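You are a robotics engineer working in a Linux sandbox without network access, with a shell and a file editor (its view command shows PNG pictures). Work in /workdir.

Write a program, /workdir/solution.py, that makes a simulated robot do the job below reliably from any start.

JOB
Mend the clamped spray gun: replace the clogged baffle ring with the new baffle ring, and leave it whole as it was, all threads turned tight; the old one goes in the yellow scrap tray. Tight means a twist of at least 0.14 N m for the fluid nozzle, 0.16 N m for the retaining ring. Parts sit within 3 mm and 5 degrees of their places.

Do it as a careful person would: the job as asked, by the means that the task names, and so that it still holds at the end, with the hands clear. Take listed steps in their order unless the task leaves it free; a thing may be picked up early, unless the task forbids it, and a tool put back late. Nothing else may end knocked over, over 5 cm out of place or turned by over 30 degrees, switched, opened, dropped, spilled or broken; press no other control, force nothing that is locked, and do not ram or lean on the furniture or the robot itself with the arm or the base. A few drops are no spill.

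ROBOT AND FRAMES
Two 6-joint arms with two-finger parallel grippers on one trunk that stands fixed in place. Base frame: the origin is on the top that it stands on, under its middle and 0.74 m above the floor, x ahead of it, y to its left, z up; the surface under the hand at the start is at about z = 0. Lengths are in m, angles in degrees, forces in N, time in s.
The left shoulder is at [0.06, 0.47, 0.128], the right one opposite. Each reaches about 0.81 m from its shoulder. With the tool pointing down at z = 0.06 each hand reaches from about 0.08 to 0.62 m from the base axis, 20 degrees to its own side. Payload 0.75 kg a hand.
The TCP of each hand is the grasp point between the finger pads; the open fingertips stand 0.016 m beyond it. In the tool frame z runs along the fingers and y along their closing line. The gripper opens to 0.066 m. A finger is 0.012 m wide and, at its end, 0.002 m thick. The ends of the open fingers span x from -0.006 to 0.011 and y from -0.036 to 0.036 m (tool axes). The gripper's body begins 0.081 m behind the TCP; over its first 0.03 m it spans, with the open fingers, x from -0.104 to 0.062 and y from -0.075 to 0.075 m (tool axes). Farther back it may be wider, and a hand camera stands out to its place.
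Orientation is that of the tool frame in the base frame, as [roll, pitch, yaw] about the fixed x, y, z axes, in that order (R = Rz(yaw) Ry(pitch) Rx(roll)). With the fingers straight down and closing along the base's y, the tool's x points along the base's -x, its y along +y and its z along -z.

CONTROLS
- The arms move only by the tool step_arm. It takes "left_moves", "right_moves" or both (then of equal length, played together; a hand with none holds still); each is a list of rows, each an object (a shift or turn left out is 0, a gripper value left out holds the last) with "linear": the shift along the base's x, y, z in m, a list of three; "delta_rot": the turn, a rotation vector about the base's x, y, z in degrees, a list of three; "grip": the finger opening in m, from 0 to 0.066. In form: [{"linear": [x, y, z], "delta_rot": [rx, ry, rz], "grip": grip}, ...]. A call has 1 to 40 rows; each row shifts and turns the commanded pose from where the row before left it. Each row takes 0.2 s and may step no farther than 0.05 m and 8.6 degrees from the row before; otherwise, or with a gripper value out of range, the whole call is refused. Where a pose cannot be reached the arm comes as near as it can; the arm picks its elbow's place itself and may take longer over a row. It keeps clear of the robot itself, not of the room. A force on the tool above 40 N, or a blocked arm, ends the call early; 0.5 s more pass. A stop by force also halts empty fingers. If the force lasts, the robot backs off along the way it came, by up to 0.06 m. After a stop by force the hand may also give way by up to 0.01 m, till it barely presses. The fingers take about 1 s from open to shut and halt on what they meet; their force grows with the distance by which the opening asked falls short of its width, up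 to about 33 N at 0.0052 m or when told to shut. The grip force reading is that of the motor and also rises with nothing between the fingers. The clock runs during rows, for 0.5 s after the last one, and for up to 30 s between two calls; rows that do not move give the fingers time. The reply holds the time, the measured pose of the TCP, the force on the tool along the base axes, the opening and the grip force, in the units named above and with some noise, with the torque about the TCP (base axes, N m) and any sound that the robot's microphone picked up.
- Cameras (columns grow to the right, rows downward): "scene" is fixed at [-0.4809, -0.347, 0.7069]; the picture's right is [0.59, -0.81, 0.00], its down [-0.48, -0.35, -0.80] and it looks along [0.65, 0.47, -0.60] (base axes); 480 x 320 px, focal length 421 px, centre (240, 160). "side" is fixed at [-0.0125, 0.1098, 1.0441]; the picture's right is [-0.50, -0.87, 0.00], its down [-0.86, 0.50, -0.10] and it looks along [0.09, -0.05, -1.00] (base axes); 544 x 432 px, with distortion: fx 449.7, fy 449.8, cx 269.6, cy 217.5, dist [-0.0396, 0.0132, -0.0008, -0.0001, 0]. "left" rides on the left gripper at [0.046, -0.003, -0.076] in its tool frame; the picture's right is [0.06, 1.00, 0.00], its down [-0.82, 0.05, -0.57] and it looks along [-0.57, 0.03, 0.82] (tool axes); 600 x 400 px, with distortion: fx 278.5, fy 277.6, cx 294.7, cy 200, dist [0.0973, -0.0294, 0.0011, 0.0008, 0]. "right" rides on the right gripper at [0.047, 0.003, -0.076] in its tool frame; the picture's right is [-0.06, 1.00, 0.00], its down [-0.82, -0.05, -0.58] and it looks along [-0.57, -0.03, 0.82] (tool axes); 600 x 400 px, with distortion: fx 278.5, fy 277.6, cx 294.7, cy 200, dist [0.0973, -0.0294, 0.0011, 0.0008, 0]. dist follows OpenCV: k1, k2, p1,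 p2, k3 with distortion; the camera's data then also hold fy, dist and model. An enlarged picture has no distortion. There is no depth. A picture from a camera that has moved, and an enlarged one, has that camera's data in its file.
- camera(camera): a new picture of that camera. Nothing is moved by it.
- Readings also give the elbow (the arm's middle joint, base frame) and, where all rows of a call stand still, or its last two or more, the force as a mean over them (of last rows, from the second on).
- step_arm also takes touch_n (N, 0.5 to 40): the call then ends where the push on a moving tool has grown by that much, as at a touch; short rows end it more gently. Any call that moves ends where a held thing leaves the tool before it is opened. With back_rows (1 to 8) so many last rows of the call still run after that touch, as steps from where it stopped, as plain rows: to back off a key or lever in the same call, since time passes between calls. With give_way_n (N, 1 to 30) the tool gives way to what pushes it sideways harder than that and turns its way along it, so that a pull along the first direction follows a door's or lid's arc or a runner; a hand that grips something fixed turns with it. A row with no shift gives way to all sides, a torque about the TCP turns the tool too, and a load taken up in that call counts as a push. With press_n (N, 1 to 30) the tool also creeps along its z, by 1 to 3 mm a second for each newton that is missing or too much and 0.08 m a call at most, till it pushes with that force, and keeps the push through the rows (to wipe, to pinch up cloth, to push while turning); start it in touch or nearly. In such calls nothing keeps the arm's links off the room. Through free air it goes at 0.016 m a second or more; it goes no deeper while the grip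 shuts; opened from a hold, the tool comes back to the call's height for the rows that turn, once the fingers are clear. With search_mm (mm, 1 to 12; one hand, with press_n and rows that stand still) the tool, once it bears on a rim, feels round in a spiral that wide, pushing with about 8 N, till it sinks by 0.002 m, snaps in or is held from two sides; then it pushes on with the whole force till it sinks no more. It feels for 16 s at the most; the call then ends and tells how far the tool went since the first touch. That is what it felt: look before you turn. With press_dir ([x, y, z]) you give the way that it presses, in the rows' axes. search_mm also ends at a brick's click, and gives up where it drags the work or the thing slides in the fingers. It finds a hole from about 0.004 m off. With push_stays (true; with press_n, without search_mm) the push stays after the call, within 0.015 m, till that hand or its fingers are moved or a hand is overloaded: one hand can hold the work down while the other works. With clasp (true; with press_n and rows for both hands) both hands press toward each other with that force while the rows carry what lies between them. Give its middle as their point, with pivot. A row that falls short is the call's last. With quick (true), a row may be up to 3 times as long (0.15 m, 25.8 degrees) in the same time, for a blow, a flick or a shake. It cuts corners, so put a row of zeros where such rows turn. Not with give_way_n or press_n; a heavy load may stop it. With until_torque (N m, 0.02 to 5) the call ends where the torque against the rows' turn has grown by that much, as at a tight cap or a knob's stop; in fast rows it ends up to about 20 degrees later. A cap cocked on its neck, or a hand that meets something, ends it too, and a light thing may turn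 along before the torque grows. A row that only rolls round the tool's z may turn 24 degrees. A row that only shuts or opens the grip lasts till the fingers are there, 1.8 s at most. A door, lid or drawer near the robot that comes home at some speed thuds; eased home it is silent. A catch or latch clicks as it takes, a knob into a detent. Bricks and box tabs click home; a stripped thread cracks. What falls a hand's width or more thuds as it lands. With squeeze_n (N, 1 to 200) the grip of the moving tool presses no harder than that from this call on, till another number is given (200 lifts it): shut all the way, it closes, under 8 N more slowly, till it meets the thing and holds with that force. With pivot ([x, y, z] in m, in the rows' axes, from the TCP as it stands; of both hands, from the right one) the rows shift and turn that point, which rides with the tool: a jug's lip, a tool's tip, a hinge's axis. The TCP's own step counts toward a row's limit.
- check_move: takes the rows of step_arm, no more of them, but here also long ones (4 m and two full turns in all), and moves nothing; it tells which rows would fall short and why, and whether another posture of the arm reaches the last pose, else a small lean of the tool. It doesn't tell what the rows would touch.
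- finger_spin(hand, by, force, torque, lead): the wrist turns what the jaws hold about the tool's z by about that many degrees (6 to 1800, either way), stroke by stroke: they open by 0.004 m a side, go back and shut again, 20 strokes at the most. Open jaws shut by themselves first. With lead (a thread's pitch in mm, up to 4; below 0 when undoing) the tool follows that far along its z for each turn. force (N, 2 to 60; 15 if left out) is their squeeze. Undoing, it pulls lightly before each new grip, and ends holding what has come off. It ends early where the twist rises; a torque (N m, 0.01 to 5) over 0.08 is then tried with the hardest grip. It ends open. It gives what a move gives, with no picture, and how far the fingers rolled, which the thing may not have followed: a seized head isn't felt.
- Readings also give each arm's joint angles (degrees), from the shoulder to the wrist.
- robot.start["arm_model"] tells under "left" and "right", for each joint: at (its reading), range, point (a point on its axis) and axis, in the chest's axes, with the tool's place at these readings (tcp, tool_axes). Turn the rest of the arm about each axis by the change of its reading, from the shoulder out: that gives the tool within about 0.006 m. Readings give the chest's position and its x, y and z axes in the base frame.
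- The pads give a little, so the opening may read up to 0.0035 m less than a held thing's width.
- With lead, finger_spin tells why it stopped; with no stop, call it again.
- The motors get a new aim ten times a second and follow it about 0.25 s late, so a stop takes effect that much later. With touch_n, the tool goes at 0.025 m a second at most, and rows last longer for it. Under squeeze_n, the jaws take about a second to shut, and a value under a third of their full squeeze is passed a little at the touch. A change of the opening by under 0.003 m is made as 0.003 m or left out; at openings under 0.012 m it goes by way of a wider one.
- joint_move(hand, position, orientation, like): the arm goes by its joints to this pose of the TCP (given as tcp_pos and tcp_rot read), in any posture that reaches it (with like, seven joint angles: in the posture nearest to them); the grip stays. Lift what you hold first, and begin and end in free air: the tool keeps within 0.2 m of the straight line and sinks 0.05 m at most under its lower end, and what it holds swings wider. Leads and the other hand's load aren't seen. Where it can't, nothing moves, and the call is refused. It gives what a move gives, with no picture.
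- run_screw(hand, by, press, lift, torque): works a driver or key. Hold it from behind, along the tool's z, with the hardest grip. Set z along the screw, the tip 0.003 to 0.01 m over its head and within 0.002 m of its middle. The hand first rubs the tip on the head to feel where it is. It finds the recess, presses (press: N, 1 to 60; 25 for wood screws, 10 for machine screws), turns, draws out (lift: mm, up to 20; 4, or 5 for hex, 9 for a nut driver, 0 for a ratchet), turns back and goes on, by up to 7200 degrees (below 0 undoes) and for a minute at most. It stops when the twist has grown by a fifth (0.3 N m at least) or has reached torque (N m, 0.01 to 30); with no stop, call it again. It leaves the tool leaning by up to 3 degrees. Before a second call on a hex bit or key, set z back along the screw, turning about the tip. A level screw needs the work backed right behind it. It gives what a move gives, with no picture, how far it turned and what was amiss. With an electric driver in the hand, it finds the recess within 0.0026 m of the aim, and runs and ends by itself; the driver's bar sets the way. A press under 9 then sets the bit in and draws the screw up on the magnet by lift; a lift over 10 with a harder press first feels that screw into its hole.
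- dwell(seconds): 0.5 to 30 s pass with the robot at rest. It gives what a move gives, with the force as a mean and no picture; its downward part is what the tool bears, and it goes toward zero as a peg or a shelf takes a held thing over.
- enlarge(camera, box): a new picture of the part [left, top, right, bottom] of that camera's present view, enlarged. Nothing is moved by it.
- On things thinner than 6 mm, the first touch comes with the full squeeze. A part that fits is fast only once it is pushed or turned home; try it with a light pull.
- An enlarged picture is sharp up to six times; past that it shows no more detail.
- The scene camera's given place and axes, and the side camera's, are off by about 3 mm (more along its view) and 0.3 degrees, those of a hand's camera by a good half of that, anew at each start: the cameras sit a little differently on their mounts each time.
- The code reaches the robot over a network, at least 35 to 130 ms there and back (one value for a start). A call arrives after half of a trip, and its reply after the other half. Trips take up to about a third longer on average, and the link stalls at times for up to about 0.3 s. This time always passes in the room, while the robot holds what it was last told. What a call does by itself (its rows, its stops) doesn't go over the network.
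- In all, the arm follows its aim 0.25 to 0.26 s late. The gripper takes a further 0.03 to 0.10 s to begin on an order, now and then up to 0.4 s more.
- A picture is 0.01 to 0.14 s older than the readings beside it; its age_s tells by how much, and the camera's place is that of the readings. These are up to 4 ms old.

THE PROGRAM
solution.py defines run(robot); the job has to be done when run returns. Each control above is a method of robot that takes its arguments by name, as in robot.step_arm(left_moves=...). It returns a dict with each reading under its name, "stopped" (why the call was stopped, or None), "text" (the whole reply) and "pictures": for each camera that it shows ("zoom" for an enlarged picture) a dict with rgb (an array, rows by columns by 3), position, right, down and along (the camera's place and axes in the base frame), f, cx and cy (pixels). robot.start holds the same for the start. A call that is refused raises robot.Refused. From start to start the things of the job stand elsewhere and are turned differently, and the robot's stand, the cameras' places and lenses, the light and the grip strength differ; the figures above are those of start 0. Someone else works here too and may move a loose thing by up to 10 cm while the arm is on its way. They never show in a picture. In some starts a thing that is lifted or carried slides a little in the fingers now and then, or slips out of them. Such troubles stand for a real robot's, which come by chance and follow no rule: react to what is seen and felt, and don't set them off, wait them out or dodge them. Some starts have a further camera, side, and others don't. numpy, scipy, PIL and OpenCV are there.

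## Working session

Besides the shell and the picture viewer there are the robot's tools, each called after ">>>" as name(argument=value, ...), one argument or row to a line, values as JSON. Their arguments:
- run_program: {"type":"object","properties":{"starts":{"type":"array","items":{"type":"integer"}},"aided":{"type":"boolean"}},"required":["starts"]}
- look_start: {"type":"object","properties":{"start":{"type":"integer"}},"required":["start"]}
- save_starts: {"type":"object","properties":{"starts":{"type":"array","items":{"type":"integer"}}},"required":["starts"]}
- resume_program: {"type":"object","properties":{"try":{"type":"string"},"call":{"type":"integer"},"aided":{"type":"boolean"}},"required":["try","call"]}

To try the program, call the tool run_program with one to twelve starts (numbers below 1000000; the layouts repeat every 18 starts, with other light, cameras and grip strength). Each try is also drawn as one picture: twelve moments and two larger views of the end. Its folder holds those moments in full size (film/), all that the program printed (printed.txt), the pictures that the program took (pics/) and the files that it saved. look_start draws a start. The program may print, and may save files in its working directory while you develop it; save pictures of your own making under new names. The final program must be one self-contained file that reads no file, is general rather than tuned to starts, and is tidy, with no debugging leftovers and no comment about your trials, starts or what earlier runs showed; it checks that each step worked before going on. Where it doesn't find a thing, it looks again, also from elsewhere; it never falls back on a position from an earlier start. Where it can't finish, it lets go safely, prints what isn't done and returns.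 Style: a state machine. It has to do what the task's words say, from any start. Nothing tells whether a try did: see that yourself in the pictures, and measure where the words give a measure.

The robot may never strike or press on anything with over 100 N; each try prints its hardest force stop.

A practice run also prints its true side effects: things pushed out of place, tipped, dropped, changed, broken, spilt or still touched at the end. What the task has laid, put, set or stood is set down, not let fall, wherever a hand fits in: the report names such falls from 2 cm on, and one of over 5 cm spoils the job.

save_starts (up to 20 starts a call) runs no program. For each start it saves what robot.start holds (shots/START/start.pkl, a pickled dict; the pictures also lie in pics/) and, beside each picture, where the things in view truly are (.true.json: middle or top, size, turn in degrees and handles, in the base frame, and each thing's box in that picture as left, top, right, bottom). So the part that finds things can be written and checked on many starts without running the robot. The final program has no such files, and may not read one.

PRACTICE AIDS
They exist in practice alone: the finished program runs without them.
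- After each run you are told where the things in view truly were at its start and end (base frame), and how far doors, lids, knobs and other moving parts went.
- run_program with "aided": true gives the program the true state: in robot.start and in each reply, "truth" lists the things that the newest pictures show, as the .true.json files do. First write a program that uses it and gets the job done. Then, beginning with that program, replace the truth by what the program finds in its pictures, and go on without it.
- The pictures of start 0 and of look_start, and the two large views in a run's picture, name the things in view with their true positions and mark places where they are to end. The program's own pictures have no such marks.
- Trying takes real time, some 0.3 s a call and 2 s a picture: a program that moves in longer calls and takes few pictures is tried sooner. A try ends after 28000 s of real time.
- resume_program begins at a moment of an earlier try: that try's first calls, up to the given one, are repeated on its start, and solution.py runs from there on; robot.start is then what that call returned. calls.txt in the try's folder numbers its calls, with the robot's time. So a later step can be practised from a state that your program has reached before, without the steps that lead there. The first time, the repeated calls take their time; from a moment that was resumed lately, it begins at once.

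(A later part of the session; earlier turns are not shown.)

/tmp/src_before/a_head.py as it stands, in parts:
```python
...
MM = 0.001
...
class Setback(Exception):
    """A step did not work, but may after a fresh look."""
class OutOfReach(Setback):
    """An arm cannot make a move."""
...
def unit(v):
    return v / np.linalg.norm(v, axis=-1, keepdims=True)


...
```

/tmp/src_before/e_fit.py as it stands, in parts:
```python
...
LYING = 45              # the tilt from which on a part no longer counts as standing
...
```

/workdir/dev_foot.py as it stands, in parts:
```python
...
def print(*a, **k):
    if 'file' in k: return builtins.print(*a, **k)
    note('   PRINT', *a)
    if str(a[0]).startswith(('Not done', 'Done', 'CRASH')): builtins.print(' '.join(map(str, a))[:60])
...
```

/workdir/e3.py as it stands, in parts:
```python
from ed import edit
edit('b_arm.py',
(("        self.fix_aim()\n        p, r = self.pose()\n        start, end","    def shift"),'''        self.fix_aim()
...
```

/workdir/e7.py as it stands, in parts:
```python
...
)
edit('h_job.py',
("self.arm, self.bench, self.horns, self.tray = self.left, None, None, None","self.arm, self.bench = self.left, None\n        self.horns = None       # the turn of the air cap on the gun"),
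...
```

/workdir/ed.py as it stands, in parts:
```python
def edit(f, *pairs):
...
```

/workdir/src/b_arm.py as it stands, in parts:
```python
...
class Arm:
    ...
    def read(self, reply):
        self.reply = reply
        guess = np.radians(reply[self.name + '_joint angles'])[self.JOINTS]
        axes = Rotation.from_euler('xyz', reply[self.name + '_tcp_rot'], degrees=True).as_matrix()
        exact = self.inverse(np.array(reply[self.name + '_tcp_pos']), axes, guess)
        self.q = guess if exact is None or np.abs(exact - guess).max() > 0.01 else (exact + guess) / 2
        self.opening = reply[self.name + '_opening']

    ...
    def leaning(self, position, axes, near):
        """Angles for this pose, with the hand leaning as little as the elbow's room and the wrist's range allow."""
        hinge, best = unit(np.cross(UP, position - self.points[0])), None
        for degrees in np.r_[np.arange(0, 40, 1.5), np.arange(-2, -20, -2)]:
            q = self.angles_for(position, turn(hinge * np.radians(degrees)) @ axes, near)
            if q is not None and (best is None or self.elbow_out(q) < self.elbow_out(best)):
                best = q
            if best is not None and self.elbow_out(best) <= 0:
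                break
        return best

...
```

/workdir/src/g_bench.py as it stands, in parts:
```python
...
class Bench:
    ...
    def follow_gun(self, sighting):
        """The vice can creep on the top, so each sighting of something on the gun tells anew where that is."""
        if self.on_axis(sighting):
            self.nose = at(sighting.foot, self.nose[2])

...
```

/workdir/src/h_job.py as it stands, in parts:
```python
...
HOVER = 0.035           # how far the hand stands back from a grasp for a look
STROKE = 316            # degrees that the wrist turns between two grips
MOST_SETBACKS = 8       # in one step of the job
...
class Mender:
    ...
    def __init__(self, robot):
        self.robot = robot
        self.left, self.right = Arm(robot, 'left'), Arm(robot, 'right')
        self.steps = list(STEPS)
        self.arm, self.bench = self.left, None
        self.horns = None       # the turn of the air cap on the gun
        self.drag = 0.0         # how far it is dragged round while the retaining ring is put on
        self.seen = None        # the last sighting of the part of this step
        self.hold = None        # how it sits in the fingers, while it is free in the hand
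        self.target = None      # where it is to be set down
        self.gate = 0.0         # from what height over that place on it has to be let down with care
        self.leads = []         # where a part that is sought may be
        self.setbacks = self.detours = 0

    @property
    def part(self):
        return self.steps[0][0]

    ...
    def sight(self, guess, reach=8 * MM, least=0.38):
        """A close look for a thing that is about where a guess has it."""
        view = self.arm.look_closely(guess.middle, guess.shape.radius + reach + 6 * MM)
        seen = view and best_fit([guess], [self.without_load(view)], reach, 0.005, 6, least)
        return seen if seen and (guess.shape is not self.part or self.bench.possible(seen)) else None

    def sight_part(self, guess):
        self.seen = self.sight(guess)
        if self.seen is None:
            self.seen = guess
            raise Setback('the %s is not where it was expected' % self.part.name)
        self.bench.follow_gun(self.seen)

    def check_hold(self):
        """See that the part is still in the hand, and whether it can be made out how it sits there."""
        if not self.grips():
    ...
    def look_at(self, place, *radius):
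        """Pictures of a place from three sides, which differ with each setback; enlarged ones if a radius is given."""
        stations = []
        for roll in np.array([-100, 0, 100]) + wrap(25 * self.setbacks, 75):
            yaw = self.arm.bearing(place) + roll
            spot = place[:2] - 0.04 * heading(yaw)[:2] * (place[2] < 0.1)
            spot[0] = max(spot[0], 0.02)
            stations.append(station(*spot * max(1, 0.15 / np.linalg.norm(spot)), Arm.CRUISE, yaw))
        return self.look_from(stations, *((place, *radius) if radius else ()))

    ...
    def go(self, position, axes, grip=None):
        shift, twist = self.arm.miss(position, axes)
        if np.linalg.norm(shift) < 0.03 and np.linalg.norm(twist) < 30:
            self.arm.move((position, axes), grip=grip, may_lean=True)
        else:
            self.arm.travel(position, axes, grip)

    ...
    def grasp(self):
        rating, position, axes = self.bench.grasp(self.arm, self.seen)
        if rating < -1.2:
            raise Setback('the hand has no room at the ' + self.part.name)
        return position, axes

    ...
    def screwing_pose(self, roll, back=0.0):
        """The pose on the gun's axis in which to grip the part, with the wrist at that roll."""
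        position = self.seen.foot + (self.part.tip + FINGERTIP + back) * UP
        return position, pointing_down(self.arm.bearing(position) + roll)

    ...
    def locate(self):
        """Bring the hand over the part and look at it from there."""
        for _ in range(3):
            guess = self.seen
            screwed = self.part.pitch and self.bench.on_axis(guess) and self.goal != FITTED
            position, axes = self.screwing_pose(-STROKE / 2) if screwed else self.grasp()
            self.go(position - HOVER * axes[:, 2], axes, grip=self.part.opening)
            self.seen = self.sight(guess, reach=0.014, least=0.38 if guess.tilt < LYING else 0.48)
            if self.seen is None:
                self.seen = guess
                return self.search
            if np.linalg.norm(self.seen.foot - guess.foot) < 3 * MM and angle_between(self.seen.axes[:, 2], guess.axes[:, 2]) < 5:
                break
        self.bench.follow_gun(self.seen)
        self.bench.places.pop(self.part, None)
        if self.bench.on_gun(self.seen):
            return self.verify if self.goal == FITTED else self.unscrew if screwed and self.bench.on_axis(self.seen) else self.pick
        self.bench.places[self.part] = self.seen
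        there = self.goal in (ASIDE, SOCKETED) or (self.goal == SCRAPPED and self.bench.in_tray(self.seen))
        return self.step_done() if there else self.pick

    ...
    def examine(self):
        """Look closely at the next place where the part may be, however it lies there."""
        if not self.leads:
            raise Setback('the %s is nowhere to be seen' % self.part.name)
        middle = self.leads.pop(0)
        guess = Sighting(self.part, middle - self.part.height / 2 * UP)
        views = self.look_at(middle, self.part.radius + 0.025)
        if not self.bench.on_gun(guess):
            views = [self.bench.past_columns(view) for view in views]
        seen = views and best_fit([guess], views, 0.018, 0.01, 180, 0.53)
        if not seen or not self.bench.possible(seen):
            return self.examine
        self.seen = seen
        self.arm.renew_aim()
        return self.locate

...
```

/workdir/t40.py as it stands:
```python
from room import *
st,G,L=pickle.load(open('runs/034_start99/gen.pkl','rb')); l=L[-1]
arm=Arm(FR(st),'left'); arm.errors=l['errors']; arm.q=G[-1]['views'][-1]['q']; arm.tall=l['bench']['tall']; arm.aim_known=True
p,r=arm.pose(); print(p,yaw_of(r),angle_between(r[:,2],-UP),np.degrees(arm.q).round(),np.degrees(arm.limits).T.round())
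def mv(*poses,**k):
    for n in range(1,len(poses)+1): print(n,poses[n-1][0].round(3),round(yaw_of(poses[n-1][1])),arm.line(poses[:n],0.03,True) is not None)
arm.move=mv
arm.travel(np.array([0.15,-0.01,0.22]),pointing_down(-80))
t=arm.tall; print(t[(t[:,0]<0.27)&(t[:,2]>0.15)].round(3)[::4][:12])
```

```bash
cd /workdir && cat > /tmp/e.py <<'E'
from ed import edit
edit('b_arm.py',("np.arange(-2, -20, -2)","np.arange(-2, -46, -2)"))
edit('h_job.py',
 ("""            spot[0] = max(spot[0], 0.02)
""","""            out = spot - self.arm.points[0, :2]
            spot -= unit(out) * max(np.linalg.norm(out) - EASY_REACH, 0)
            spot[0] = max(spot[0], 0.02)
"""),
 ("""STROKE = 316 ""","""EASY_REACH = 0.53       # from the shoulder, with the fingers down
STROKE = 316 """),
 ("""            raise Setback('the hand has no room at the ' + self.part.name)""","""            raise OutOfReach('the hand has no room at the ' + self.part.name)"""),
 (("""            position, axes = self.screwing_pose(-STROKE / 2) if screwed else self.grasp()""","""            if np.linalg.norm(self.seen.foot - guess.foot) < 3 * MM"""),
"""            seen = None
            with suppress(OutOfReach):
                position, axes = self.screwing_pose(-STROKE / 2) if screwed else self.grasp()
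                self.go(position - HOVER * axes[:, 2], axes, grip=self.part.opening)
                seen = self.sight(guess, reach=0.014, least=0.38 if guess.tilt < LYING else 0.48)
            if seen is None:
                return self.examine if self.leads else self.search
            self.seen = seen
"""),
 ("""                break
        self.bench.follow_gun(self.seen)
        self.bench.places.pop(self.part, None)
""","""                break
        self.leads = []
        self.bench.follow_gun(self.seen)
        self.bench.places.pop(self.part, None)
"""),
 ("0.018, 0.01, 180, 0.53)","0.018, 0.01, 180, 0.43)"))
E
PYTHONPATH=/workdir python3 /tmp/e.py; ./build.sh; python3 t40.py | head -7; grep -n "def locate" -A28 src/h_job.py | sed -n 3,22p; cat > cy.py <<'E'
import sys,glob,re
for r in sys.argv[1:]:
  for d in sorted(glob.glob(f'runs/{r}*')):
    L=open(d+'/notes.txt').read().split('\n'); st=''; out=[]; cur=[]
    for l in L:
        m=re.match(r'([A-Z_]+) t \d+ call \d+ pic \d+ (.*?) p',l)
        if m:
            if cur and st[0] in('STUDY','INSPECT'): out.append('%s%.1f(%s)'%(st[0][0],sorted(x for x,_ in cur)[len(cur)//2],cur[-1][1]))
            if cur and st==('VERIFY','air cap/fitted'): out.append('v%.1f(%s)'%cur[-1])
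            st=(m[1],m[2]); cur=[]
        m=re.match(r'\s+fit\s+air cap .* yaw (\S+) sup.*yaw (\S+)$',l)
        if m: cur.append(((float(m[1]))%180-90,'%.0f'%(float(m[2])%180-90)))
    if cur and st[0]=='INSPECT': out.append('I')
    if len(out)>3: print(d[5:],' '.join(out))
E
python3 cy.py 028 029 032 034
```

```text
2020 solution.py
[ 0.13 -0.12  0.23] -4.716691758963756 19.108666429815543 [84. 48. 16. -2. 97. 80.] [[-175. -104.    2. -175. -105. -175.]
 [ 175.   70.  178.  175.  126.  175.]]
1 [ 0.13 -0.12  0.23] -5 True
2 [ 0.13 -0.12  0.23] -5 True
3 [ 0.16 -0.07  0.22] -41 True
4 [ 0.15 -0.01  0.22] -80 True
5 [ 0.15 -0.01  0.22] -80 True
312-        for _ in range(3):
313-            guess = self.seen
314-            screwed = self.part.pitch and self.bench.on_axis(guess) and self.goal != FITTED
315-            seen = None
316-            with suppress(OutOfReach):
317-                position, axes = self.screwing_pose(-STROKE / 2) if screwed else self.grasp()
318-                self.go(position - HOVER * axes[:, 2], axes, grip=self.part.opening)
319-                seen = self.sight(guess, reach=0.014, least=0.38 if guess.tilt < LYING else 0.48)
320-            if seen is None:
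321-                return self.examine if self.leads else self.search
322-            self.seen = seen
323-            if np.linalg.norm(self.seen.foot - guess.foot) < 3 * MM and angle_between(self.seen.axes[:, 2], guess.axes[:, 2]) < 5:
324-                break
325-        self.leads = []
326-        self.bench.follow_gun(self.seen)
327-        self.bench.places.pop(self.part, None)
328-        if self.bench.on_gun(self.seen):
329-            return self.verify if self.goal == FITTED else self.unscrew if screwed and self.bench.on_axis(self.seen) else self.pick
330-        self.bench.places[self.part] = self.seen
331-        there = self.goal in (ASIDE, SOCKETED) or (self.goal == SCRAPPED and self.bench.in_tray(self.seen))
028_start53 S0.1(0) v1.4(2) I5.2(5) v4.9(5) v-2.9(-3) I-2.9(-3)
029_start58 S0.5(0) v1.2(1) I5.2(5) v4.9(5) v-1.9(-2) I0.0(0)
029_start60 S0.1(0) v0.7(0) I3.7(4) v5.1(5) v-2.2(-1) I0.4(1)
029_start63 S0.6(0) v3.1(3) v0.7(1) I2.9(2)
029_start65 S0.5(0) v0.0(1) I-3.1(-3) v-4.0(-4) v1.8(3) I0.9(1)
032_start87 S-0.4(0) v-2.7(-3) v0.0(1) I4.2(5) v9.9(10) v-5.3(-4) I-0.6(0)
032_start89 S-0.3(0) v0.0(0) I3.7(4) v7.1(7) v-2.6(-3) I-3.7(-4) v-5.8(-6) v0.7(1) I2.5(3)
034_start90 S1.0(0) v0.2(-1) I-3.5(-4) v-5.7(-5) v4.5(5) I5.9(6) v10.9(11) v-0.3(0) I-0.8(-1)
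034_start94 S0.2(0) v0.9(2) I3.7(4) v3.7(5) v-2.3(-2) I0.5(0)
034_start96 S0.2(0) v1.4(2) I4.8(5) v3.5(5) v-2.5(-1) I1.1(1)
```

```bash
cd /workdir && cat build.sh && ./build.sh && wc -l solution.py src/*.py && python3 -c "import ast;ast.parse(open('solution.py').read())"
```

```text
#!/bin/bash
cd /workdir; cat src/*.py > solution.py; [ "$1" = final ] || cat dev_foot.py >> solution.py; python3 -m py_compile solution.py && wc -l solution.py
2020 solution.py
  2020 solution.py
    80 src/a_head.py
   334 src/b_arm.py
    82 src/c_view.py
   179 src/d_calib.py
   305 src/e_fit.py
   107 src/f_parts.py
   247 src/g_bench.py
   616 src/h_job.py
  3970 total
```

>>> run_program(
  starts=[100,101,102,103,104,105,106,107,108,109],
  aided=true,
)

```text
start 100: the program ran to its end; ended at 907 s after 680 calls; force stops 0; side effects: none; picture: runs/035_start100/film.png
truly, at the start (base frame, m): new baffle ring middle [0.159, 0.204, 0.017], turned -52.0 degrees; air cap middle [0.179, 0.04, 0.155], turned -90.0 degrees; retaining ring middle [0.179, 0.04, 0.136], turned -90.0 degrees; scrap top [0.074, -0.217, 0.004], turned -71.0 degrees; spray gun leaflet middle [0.401, 0.049, 0.133], turned -87.0 degrees; clamped spray gun middle [0.179, 0.01, 0.068], turned -90.0 degrees; gun parts board middle [0.167, 0.253, 0.014], turned -89.0 degrees; yellow scrap tray middle [0.074, -0.217, 0.015], turned -71.0 degrees
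truly, at the end (base frame, m): new baffle ring middle [0.179, 0.041, 0.135], turned -180.0 degrees; air cap middle [0.179, 0.04, 0.155], turned -88.0 degrees; fluid nozzle middle [0.179, 0.04, 0.142], turned 37.0 degrees; retaining ring middle [0.179, 0.04, 0.136], turned -106.0 degrees; clogged baffle ring middle [0.072, -0.217, 0.009], turned -85.0 degrees; scrap top [0.074, -0.217, 0.004], turned -71.0 degrees; gun parts board middle [0.167, 0.253, 0.014], turned -89.0 degrees; spray gun leaflet middle [0.401, 0.049, 0.133], turned -87.0 degrees; clamped spray gun middle [0.179, 0.01, 0.068], turned -90.0 degrees; yellow scrap tray middle [0.074, -0.217, 0.015], turned -71.0 degrees
Done.

start 101: the program ran to its end; ended at 1247 s after 932 calls; force stops 0; side effects: none; picture: runs/035_start101/film.png
truly, at the start (base frame, m): new baffle ring middle [0.064, 0.293, 0.012], turned -7.0 degrees; air cap middle [0.129, -0.01, 0.155], turned -90.0 degrees; retaining ring middle [0.129, -0.01, 0.136], turned -90.0 degrees; scrap top [0.058, -0.261, 0.004], turned -65.0 degrees; spray gun leaflet middle [0.338, 0.007, 0.133], turned -81.0 degrees; clamped spray gun middle [0.129, -0.04, 0.068], turned -90.0 degrees; gun parts board middle [0.08, 0.202, 0.014], turned -56.0 degrees; yellow scrap tray middle [0.058, -0.261, 0.015], turned -65.0 degrees
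truly, at the end (base frame, m): new baffle ring middle [0.129, -0.011, 0.135], turned 134.0 degrees; air cap middle [0.129, -0.01, 0.156], turned -88.0 degrees; fluid nozzle middle [0.129, -0.01, 0.142], turned -108.0 degrees; retaining ring middle [0.129, -0.01, 0.136], turned -124.0 degrees; clogged baffle ring middle [0.057, -0.266, 0.009], turned -75.0 degrees; scrap top [0.058, -0.261, 0.004], turned -65.0 degrees; gun parts board middle [0.08, 0.202, 0.014], turned -56.0 degrees; spray gun leaflet middle [0.338, 0.007, 0.133], turned -81.0 degrees; yellow scrap tray middle [0.058, -0.261, 0.015], turned -65.0 degrees; clamped spray gun middle [0.129, -0.04, 0.068], turned -90.0 degrees
Done.

start 102: the program ran to its end; ended at 1403 s after 1115 calls; force stops 0; side effects: none; picture: runs/035_start102/film.png
truly, at the start (base frame, m): new baffle ring middle [0.084, 0.194, 0.017], turned -80.0 degrees; air cap middle [0.179, 0.04, 0.155], turned -90.0 degrees; retaining ring middle [0.179, 0.04, 0.136], turned -90.0 degrees; scrap top [0.106, -0.204, 0.004], turned -82.0 degrees; spray gun leaflet middle [0.396, 0.062, 0.133], turned -98.0 degrees; clamped spray gun middle [0.179, 0.01, 0.068], turned -90.0 degrees; gun parts board middle [0.104, 0.245, 0.014], turned -119.0 degrees; lacquer bottle middle [0.179, -0.71, 0.02], turned -180.0 degrees; red touch-up bottle middle [0.079, -0.7, 0.02], turned -180.0 degrees
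truly, at the end (base frame, m): new baffle ring middle [0.179, 0.039, 0.135], turned -135.0 degrees; air cap middle [0.179, 0.04, 0.156], turned -87.0 degrees; fluid nozzle middle [0.179, 0.04, 0.142], turned -177.0 degrees; retaining ring middle [0.179, 0.04, 0.136], turned -65.0 degrees; clogged baffle ring middle [0.102, -0.205, 0.009], turned -89.0 degrees; scrap top [0.106, -0.204, 0.004], turned -82.0 degrees; gun parts board middle [0.104, 0.245, 0.014], turned -118.0 degrees; spray gun leaflet middle [0.396, 0.062, 0.133], turned -98.0 degrees; clamped spray gun middle [0.179, 0.01, 0.068], turned -90.0 degrees; yellow scrap tray middle [0.106, -0.204, 0.015], turned -82.0 degrees
Done.

start 103: the program ran to its end; ended at 826 s after 632 calls; force stops 0; side effects: none; picture: runs/035_start103/film.png
truly, at the start (base frame, m): new baffle ring middle [0.017, 0.227, 0.014], turned -109.0 degrees; air cap middle [0.129, 0.04, 0.155], turned -90.0 degrees; retaining ring middle [0.129, 0.04, 0.136], turned -90.0 degrees; scrap top [0.03, -0.196, 0.004], turned -110.0 degrees; spray gun leaflet middle [0.346, 0.035, 0.133], turned -94.0 degrees; gun parts board middle [0.107, 0.211, 0.014], turned -96.0 degrees; lacquer bottle middle [0.129, -0.71, 0.02], turned -180.0 degrees; clamped spray gun middle [0.129, 0.01, 0.068], turned -90.0 degrees
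truly, at the end (base frame, m): new baffle ring middle [0.13, 0.04, 0.135], turned -45.0 degrees; air cap middle [0.129, 0.04, 0.156], turned -88.0 degrees; fluid nozzle middle [0.129, 0.04, 0.142], turned -92.0 degrees; retaining ring middle [0.129, 0.04, 0.136], turned -76.0 degrees; clogged baffle ring middle [0.029, -0.195, 0.009], turned -75.0 degrees; scrap top [0.03, -0.196, 0.004], turned -110.0 degrees; gun parts board middle [0.107, 0.211, 0.014], turned -96.0 degrees; spray gun leaflet middle [0.346, 0.035, 0.133], turned -94.0 degrees; clamped spray gun middle [0.129, 0.01, 0.068], turned -90.0 degrees; yellow scrap tray middle [0.03, -0.196, 0.015], turned -110.0 degrees
Done.

start 104: the program ran to its end; ended at 850 s after 657 calls; force stops 0; side effects: none; picture: runs/035_start104/film.png
truly, at the start (base frame, m): new baffle ring middle [0.159, 0.184, 0.017], turned 112.0 degrees; air cap middle [0.179, 0.04, 0.155], turned -90.0 degrees; retaining ring middle [0.179, 0.04, 0.136], turned -90.0 degrees; scrap top [0.14, -0.238, 0.004], turned -58.0 degrees; spray gun leaflet middle [0.353, 0.052, 0.133], turned -91.0 degrees; clamped spray gun middle [0.179, 0.01, 0.068], turned -90.0 degrees; gun parts board middle [0.129, 0.24, 0.014], turned -74.0 degrees; yellow scrap tray middle [0.14, -0.238, 0.015], turned -58.0 degrees
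truly, at the end (base frame, m): new baffle ring middle [0.179, 0.04, 0.135], turned 136.0 degrees; air cap middle [0.179, 0.04, 0.155], turned -89.0 degrees; fluid nozzle middle [0.179, 0.04, 0.142], turned -147.0 degrees; retaining ring middle [0.179, 0.04, 0.136], turned -83.0 degrees; clogged baffle ring middle [0.143, -0.238, 0.009], turned -104.0 degrees; scrap top [0.14, -0.238, 0.004], turned -58.0 degrees; gun parts board middle [0.129, 0.239, 0.014], turned -74.0 degrees; spray gun leaflet middle [0.353, 0.052, 0.133], turned -91.0 degrees; yellow scrap tray middle [0.14, -0.238, 0.015], turned -58.0 degrees; clamped spray gun middle [0.179, 0.01, 0.068], turned -90.0 degrees
Done.

start 105: the program ran to its end; ended at 1006 s after 703 calls; force stops 0; side effects: none; picture: runs/035_start105/film.png
truly, at the start (base frame, m): new baffle ring middle [0.08, 0.283, 0.014], turned -31.0 degrees; air cap middle [0.179, 0.04, 0.155], turned -90.0 degrees; retaining ring middle [0.179, 0.04, 0.136], turned -90.0 degrees; scrap top [0.118, -0.202, 0.004], turned -94.0 degrees; spray gun leaflet middle [0.394, 0.062, 0.133], turned -96.0 degrees; clamped spray gun middle [0.179, 0.01, 0.068], turned -90.0 degrees; gun parts board middle [0.163, 0.24, 0.014], turned -102.0 degrees; yellow scrap tray middle [0.118, -0.202, 0.015], turned -94.0 degrees
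truly, at the end (base frame, m): new baffle ring middle [0.179, 0.04, 0.135], turned 45.0 degrees; air cap middle [0.179, 0.04, 0.155], turned -88.0 degrees; fluid nozzle middle [0.179, 0.04, 0.142], turned -75.0 degrees; retaining ring middle [0.179, 0.04, 0.136], turned -96.0 degrees; clogged baffle ring middle [0.12, -0.197, 0.009], turned -90.0 degrees; scrap top [0.118, -0.202, 0.004], turned -94.0 degrees; gun parts board middle [0.163, 0.24, 0.014], turned -102.0 degrees; spray gun leaflet middle [0.394, 0.062, 0.133], turned -96.0 degrees; clamped spray gun middle [0.179, 0.01, 0.068], turned -90.0 degrees; yellow scrap tray middle [0.118, -0.202, 0.015], turned -94.0 degrees
Done.

start 106: the program ran to its end; ended at 853 s after 607 calls; force stops 0; side effects: none; picture: runs/035_start106/film.png
truly, at the start (base frame, m): new baffle ring middle [0.123, 0.255, 0.017], turned -20.0 degrees; air cap middle [0.129, -0.01, 0.155], turned -90.0 degrees; retaining ring middle [0.129, -0.01, 0.136], turned -90.0 degrees; scrap top [0.034, -0.237, 0.004], turned -82.0 degrees; spray gun leaflet middle [0.306, -0.036, 0.133], turned -93.0 degrees; clamped spray gun middle [0.129, -0.04, 0.068], turned -90.0 degrees; yellow scrap tray middle [0.034, -0.237, 0.015], turned -82.0 degrees
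truly, at the end (base frame, m): new baffle ring middle [0.13, -0.01, 0.135], turned -46.0 degrees; air cap middle [0.129, -0.01, 0.156], turned -89.0 degrees; fluid nozzle middle [0.129, -0.01, 0.142], turned -91.0 degrees; retaining ring middle [0.129, -0.01, 0.136], turned -59.0 degrees; clogged baffle ring middle [0.034, -0.237, 0.009], turned -75.0 degrees; scrap top [0.034, -0.236, 0.004], turned -82.0 degrees; gun parts board middle [0.077, 0.202, 0.014], turned -99.0 degrees; spray gun leaflet middle [0.306, -0.036, 0.133], turned -93.0 degrees; yellow scrap tray middle [0.034, -0.236, 0.015], turned -82.0 degrees; clamped spray gun middle [0.129, -0.04, 0.068], turned -90.0 degrees
Done.

start 107: the program ran to its end; ended at 856 s after 636 calls; force stops 0; side effects: none; picture: runs/035_start107/film.png
truly, at the start (base frame, m): new baffle ring middle [0.021, 0.295, 0.017], turned -113.0 degrees; air cap middle [0.129, 0.04, 0.155], turned -90.0 degrees; retaining ring middle [0.129, 0.04, 0.136], turned -90.0 degrees; scrap top [0.043, -0.196, 0.004], turned -99.0 degrees; spray gun leaflet middle [0.318, 0.016, 0.133], turned -90.0 degrees; gun parts board middle [0.094, 0.245, 0.014], turned -94.0 degrees; lacquer bottle middle [0.129, -0.71, 0.02], turned -180.0 degrees; clamped spray gun middle [0.129, 0.01, 0.068], turned -90.0 degrees
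truly, at the end (base frame, m): new baffle ring middle [0.128, 0.04, 0.135], turned -135.0 degrees; air cap middle [0.129, 0.04, 0.155], turned -88.0 degrees; fluid nozzle middle [0.129, 0.04, 0.142], turned 105.0 degrees; retaining ring middle [0.129, 0.04, 0.136], turned -60.0 degrees; clogged baffle ring middle [0.046, -0.195, 0.009], turned -77.0 degrees; scrap top [0.043, -0.196, 0.004], turned -99.0 degrees; gun parts board middle [0.095, 0.245, 0.014], turned -94.0 degrees; spray gun leaflet middle [0.318, 0.016, 0.133], turned -90.0 degrees; clamped spray gun middle [0.129, 0.01, 0.068], turned -90.0 degrees; yellow scrap tray middle [0.043, -0.196, 0.015], turned -99.0 degrees
Done.

start 108: the program ran to its end; ended at 837 s after 643 calls; force stops 0; side effects: none; picture: runs/035_start108/film.png
truly, at the start (base frame, m): new baffle ring middle [0.111, 0.226, 0.017], turned -48.0 degrees; air cap middle [0.179, 0.04, 0.155], turned -90.0 degrees; retaining ring middle [0.179, 0.04, 0.136], turned -90.0 degrees; scrap top [0.135, -0.203, 0.004], turned -83.0 degrees; spray gun leaflet middle [0.397, 0.097, 0.133], turned -104.0 degrees; clamped spray gun middle [0.179, 0.01, 0.068], turned -90.0 degrees; gun parts board middle [0.143, 0.277, 0.014], turned -84.0 degrees; yellow scrap tray middle [0.135, -0.203, 0.015], turned -83.0 degrees
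truly, at the end (base frame, m): new baffle ring middle [0.179, 0.039, 0.135], turned -44.0 degrees; air cap middle [0.179, 0.04, 0.156], turned -88.0 degrees; fluid nozzle middle [0.179, 0.04, 0.142], turned -89.0 degrees; retaining ring middle [0.179, 0.04, 0.136], turned -69.0 degrees; clogged baffle ring middle [0.136, -0.195, 0.009], turned -90.0 degrees; scrap top [0.135, -0.203, 0.004], turned -83.0 degrees; gun parts board middle [0.142, 0.278, 0.014], turned -84.0 degrees; spray gun leaflet middle [0.397, 0.097, 0.133], turned -104.0 degrees; clamped spray gun middle [0.179, 0.01, 0.068], turned -90.0 degrees; yellow scrap tray middle [0.135, -0.203, 0.015], turned -83.0 degrees
Done.

start 109: the program ran to its end; ended at 1238 s after 879 calls; force stops 0; side effects: none; picture: runs/035_start109/film.png
truly, at the start (base frame, m): new baffle ring middle [0.067, 0.294, 0.017], turned -15.0 degrees; air cap middle [0.129, 0.04, 0.155], turned -90.0 degrees; retaining ring middle [0.129, 0.04, 0.136], turned -90.0 degrees; scrap top [0.093, -0.238, 0.004], turned -96.0 degrees; spray gun leaflet middle [0.345, 0.099, 0.133], turned -88.0 degrees; clamped spray gun middle [0.129, 0.01, 0.068], turned -90.0 degrees; gun parts board middle [0.013, 0.269, 0.014], turned -96.0 degrees; yellow scrap tray middle [0.093, -0.238, 0.015], turned -96.0 degrees
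truly, at the end (base frame, m): new baffle ring middle [0.13, 0.041, 0.135], turned -45.0 degrees; air cap middle [0.129, 0.04, 0.156], turned -92.0 degrees; fluid nozzle middle [0.129, 0.04, 0.142], turned -92.0 degrees; retaining ring middle [0.129, 0.04, 0.136], turned -133.0 degrees; clogged baffle ring middle [0.09, -0.238, 0.009], turned -90.0 degrees; scrap top [0.093, -0.238, 0.004], turned -96.0 degrees; spray gun leaflet middle [0.345, 0.099, 0.133], turned -88.0 degrees; gun parts board middle [0.014, 0.269, 0.014], turned -96.0 degrees; yellow scrap tray middle [0.093, -0.238, 0.015], turned -96.0 degrees; clamped spray gun middle [0.129, 0.01, 0.068], turned -90.0 degrees
Done.
```

```bash
cd /workdir && python3 sm.py 035 && cp solution.py good_035_dev.py && cat dev_foot.py
```

```text
035_start100 OK 906.8 680 F14 .20/.26/.27 .20/.32/.42 | unscrew@169 fingers missed NOZ 
035_start101 OK 1246.5 932 F13 .17/.32/.23 .22/.28/.75 .05/.04/.07 .23/.35/.70 | inspect@643 The CAP has turned.; verify@718 The CAP does not sit right yet.; tighten@808 RET is not where it was expected 
035_start102 OK 1402.8 1115 F16 .15/.26/.31 .14/.28/.33 .29/.31/.58 .14/.29/.74 | inspect@627 The CAP has turned.; verify@696 The CAP does not sit right yet.; inspect@871 The CAP has turned.; verify@941 The CAP does not sit right yet. 
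035_start103 OK 826.1 632 F13 .14/.31/.25 .18/.35/.52 |  
035_start104 OK 849.8 657 F14 .26/.20/.35 .19/.30/.49 |  
035_start105 OK 1005.7 703 F14 .22/.24/.29 .34/.20/.67 | search@278 NEW/fitted; lower@336 NEW does not go down 
035_start106 OK 852.8 607 F15 .19/.28/.27 .23/.33/.58 |  
035_start107 OK 856.4 636 F15 .13/.24/.32 .19/.27/.48 |  
035_start108 OK 836.9 643 F13 .15/.31/.18 .18/.36/.63 |  
035_start109 OK 1237.9 879 F17 .15/.29/.26 .18/.30/.46 .19/.28/.47 | search@266 NEW/fitted; inspect@627 The CAP has turned.; verify@704 The CAP does not sit right yet. 


# ======== development logging
import pickle, time, traceback
np.set_printoptions(precision=1, suppress=True, linewidth=220)
_notes = open('notes.txt', 'w')
def note(*a): print(*a, file=_notes, flush=True)
import builtins
def print(*a, **k):
    if 'file' in k: return builtins.print(*a, **k)
    note('   PRINT', *a)
    if str(a[0]).startswith(('Not done', 'Done', 'CRASH')): builtins.print(' '.join(map(str, a))[:60])
def desc(s): return 'None' if s is None else '%s %s tilt %.1f yaw %.1f sup %.2f' % (s.shape.name, s.foot * 1000, s.tilt, s.yaw, s.support)
class Rec:
    def __init__(s, robot):
        s.__dict__.update(r=robot, start=robot.start, Refused=robot.Refused, n=0, last=robot.start, truth={}, pics=0, told=set(), fmax=0)
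    def __getattr__(s, n):
        f = getattr(s.r, n)
        def g(**kw):
            s.n += 1
            r = f(**kw)
            if 'time_s' in r: s.last = r
            if n in ('camera', 'enlarge'): s.pics += 1
            for t in r.get('truth', []):
                o = s.truth.get(t['name'])
                if o and t['name'] == 'air cap' and 0.139 < t['foot_top_z'][0] < 0.142 and o['yaw'] != t['yaw']: note('      capyaw', s.n, t['yaw'], n, len(kw.get('left_moves', [])))
                s.truth[t['name']] = t
            s.fresh = {t['name'] for t in r.get('truth', [])}
            for l in r['text'].split('\n'):
                if 'time_s' in r and not l.startswith(('left_', 'right_', 'chest', 'time_s', 'left joints', 'right joints', 'stops so')) and not (l.startswith('hardest') and l in s.told):
                    s.told.add(l); note('      !', s.n, l[:300])
            return r
        return g
KEEP = []
def _logged(name):
    f = getattr(Mender, name)
    def g(self, *a, **k):
        note('%s t %.0f call %d pic %d %s p %s yaw %.0f' % (name.upper(), self.robot.last['time_s'], self.robot.n, self.robot.pics, '%s/%s' % (self.part.name, self.goal) if self.steps else '', self.arm.pose()[0] * 1000, yaw_of(self.arm.pose()[1])))
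        try: return f(self, *a, **k)
        except self.robot.Refused as e: raise RuntimeError(e)
    g.__name__ = name
    setattr(Mender, name, g)
for _n in [n for n in vars(Mender)][[n for n in vars(Mender)].index('survey'):]:
    if not _n.startswith('_'): _logged(_n)
_bf = best_fit
def best_fit(guesses, views, *a, **k):
    s = _bf(guesses, views, *a, **k); name = guesses[0].shape.name; rb = views[0].arm.robot; t = rb.truth.get(name)
    note('   fit', name if s is None else '', desc(s), 'views', len(views), 'pic', rb.pics, '' if t is None else 'TRUE %s z %.0f tilt %s yaw %s' % (np.array(t['centre'][:2]) * 1000, t['foot_top_z'][0] * 1000, t['tilt'], t['yaw']))
    if len(views) == 1:
        v = views[0]; KEEP.append(dict(pic=rb.pics, name=name, rgb=cv2.imencode('.jpg', v.rgb, [1, 96])[1], position=v.position, axes=v.axes, focal=v.focal, centre=v.centre, dist=v.dist, top=v.arm.top_colour, guess=(guesses[0].foot, guesses[0].axes), fit=s and (s.foot, s.axes, s.support), tool=v.arm.pose(), truth=t))
    return s
_tw = Arm.twist
def _twist(self):
    t = _tw(self); print('%.2f' % t, end=' ', file=_notes); return t
Arm.twist = _twist
_mv = Arm.move
def _move(self, *poses, **k):
    _mv(self, *poses, **k)
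    if not k.get('free', True): note('   mv miss', (self.pose()[0] - poses[-1][0]) * 1000, 'F', self.reply[self.name + '_contact_force'], 'open %.1f' % (self.opening * 1000))
Arm.move = _move
_st = Arm.settle
def _settle(self, p, r, **k):
    n = self.robot.n; ok = _st(self, p, r, **k); note('   settle', self.robot.n - n, *(x * s for x, s in zip(self.miss(p, r), (1000, 1))), '' if ok else 'FAILED'); return ok
Arm.settle = _settle
def run(robot):
    m = Mender(Rec(robot))
    try: m.run()
    except Exception: note(traceback.format_exc()); print('CRASH')
    finally:
        note('END', m.robot.last['time_s'], m.robot.n); pickle.dump(KEEP, open('keep.pkl', 'wb'))
```

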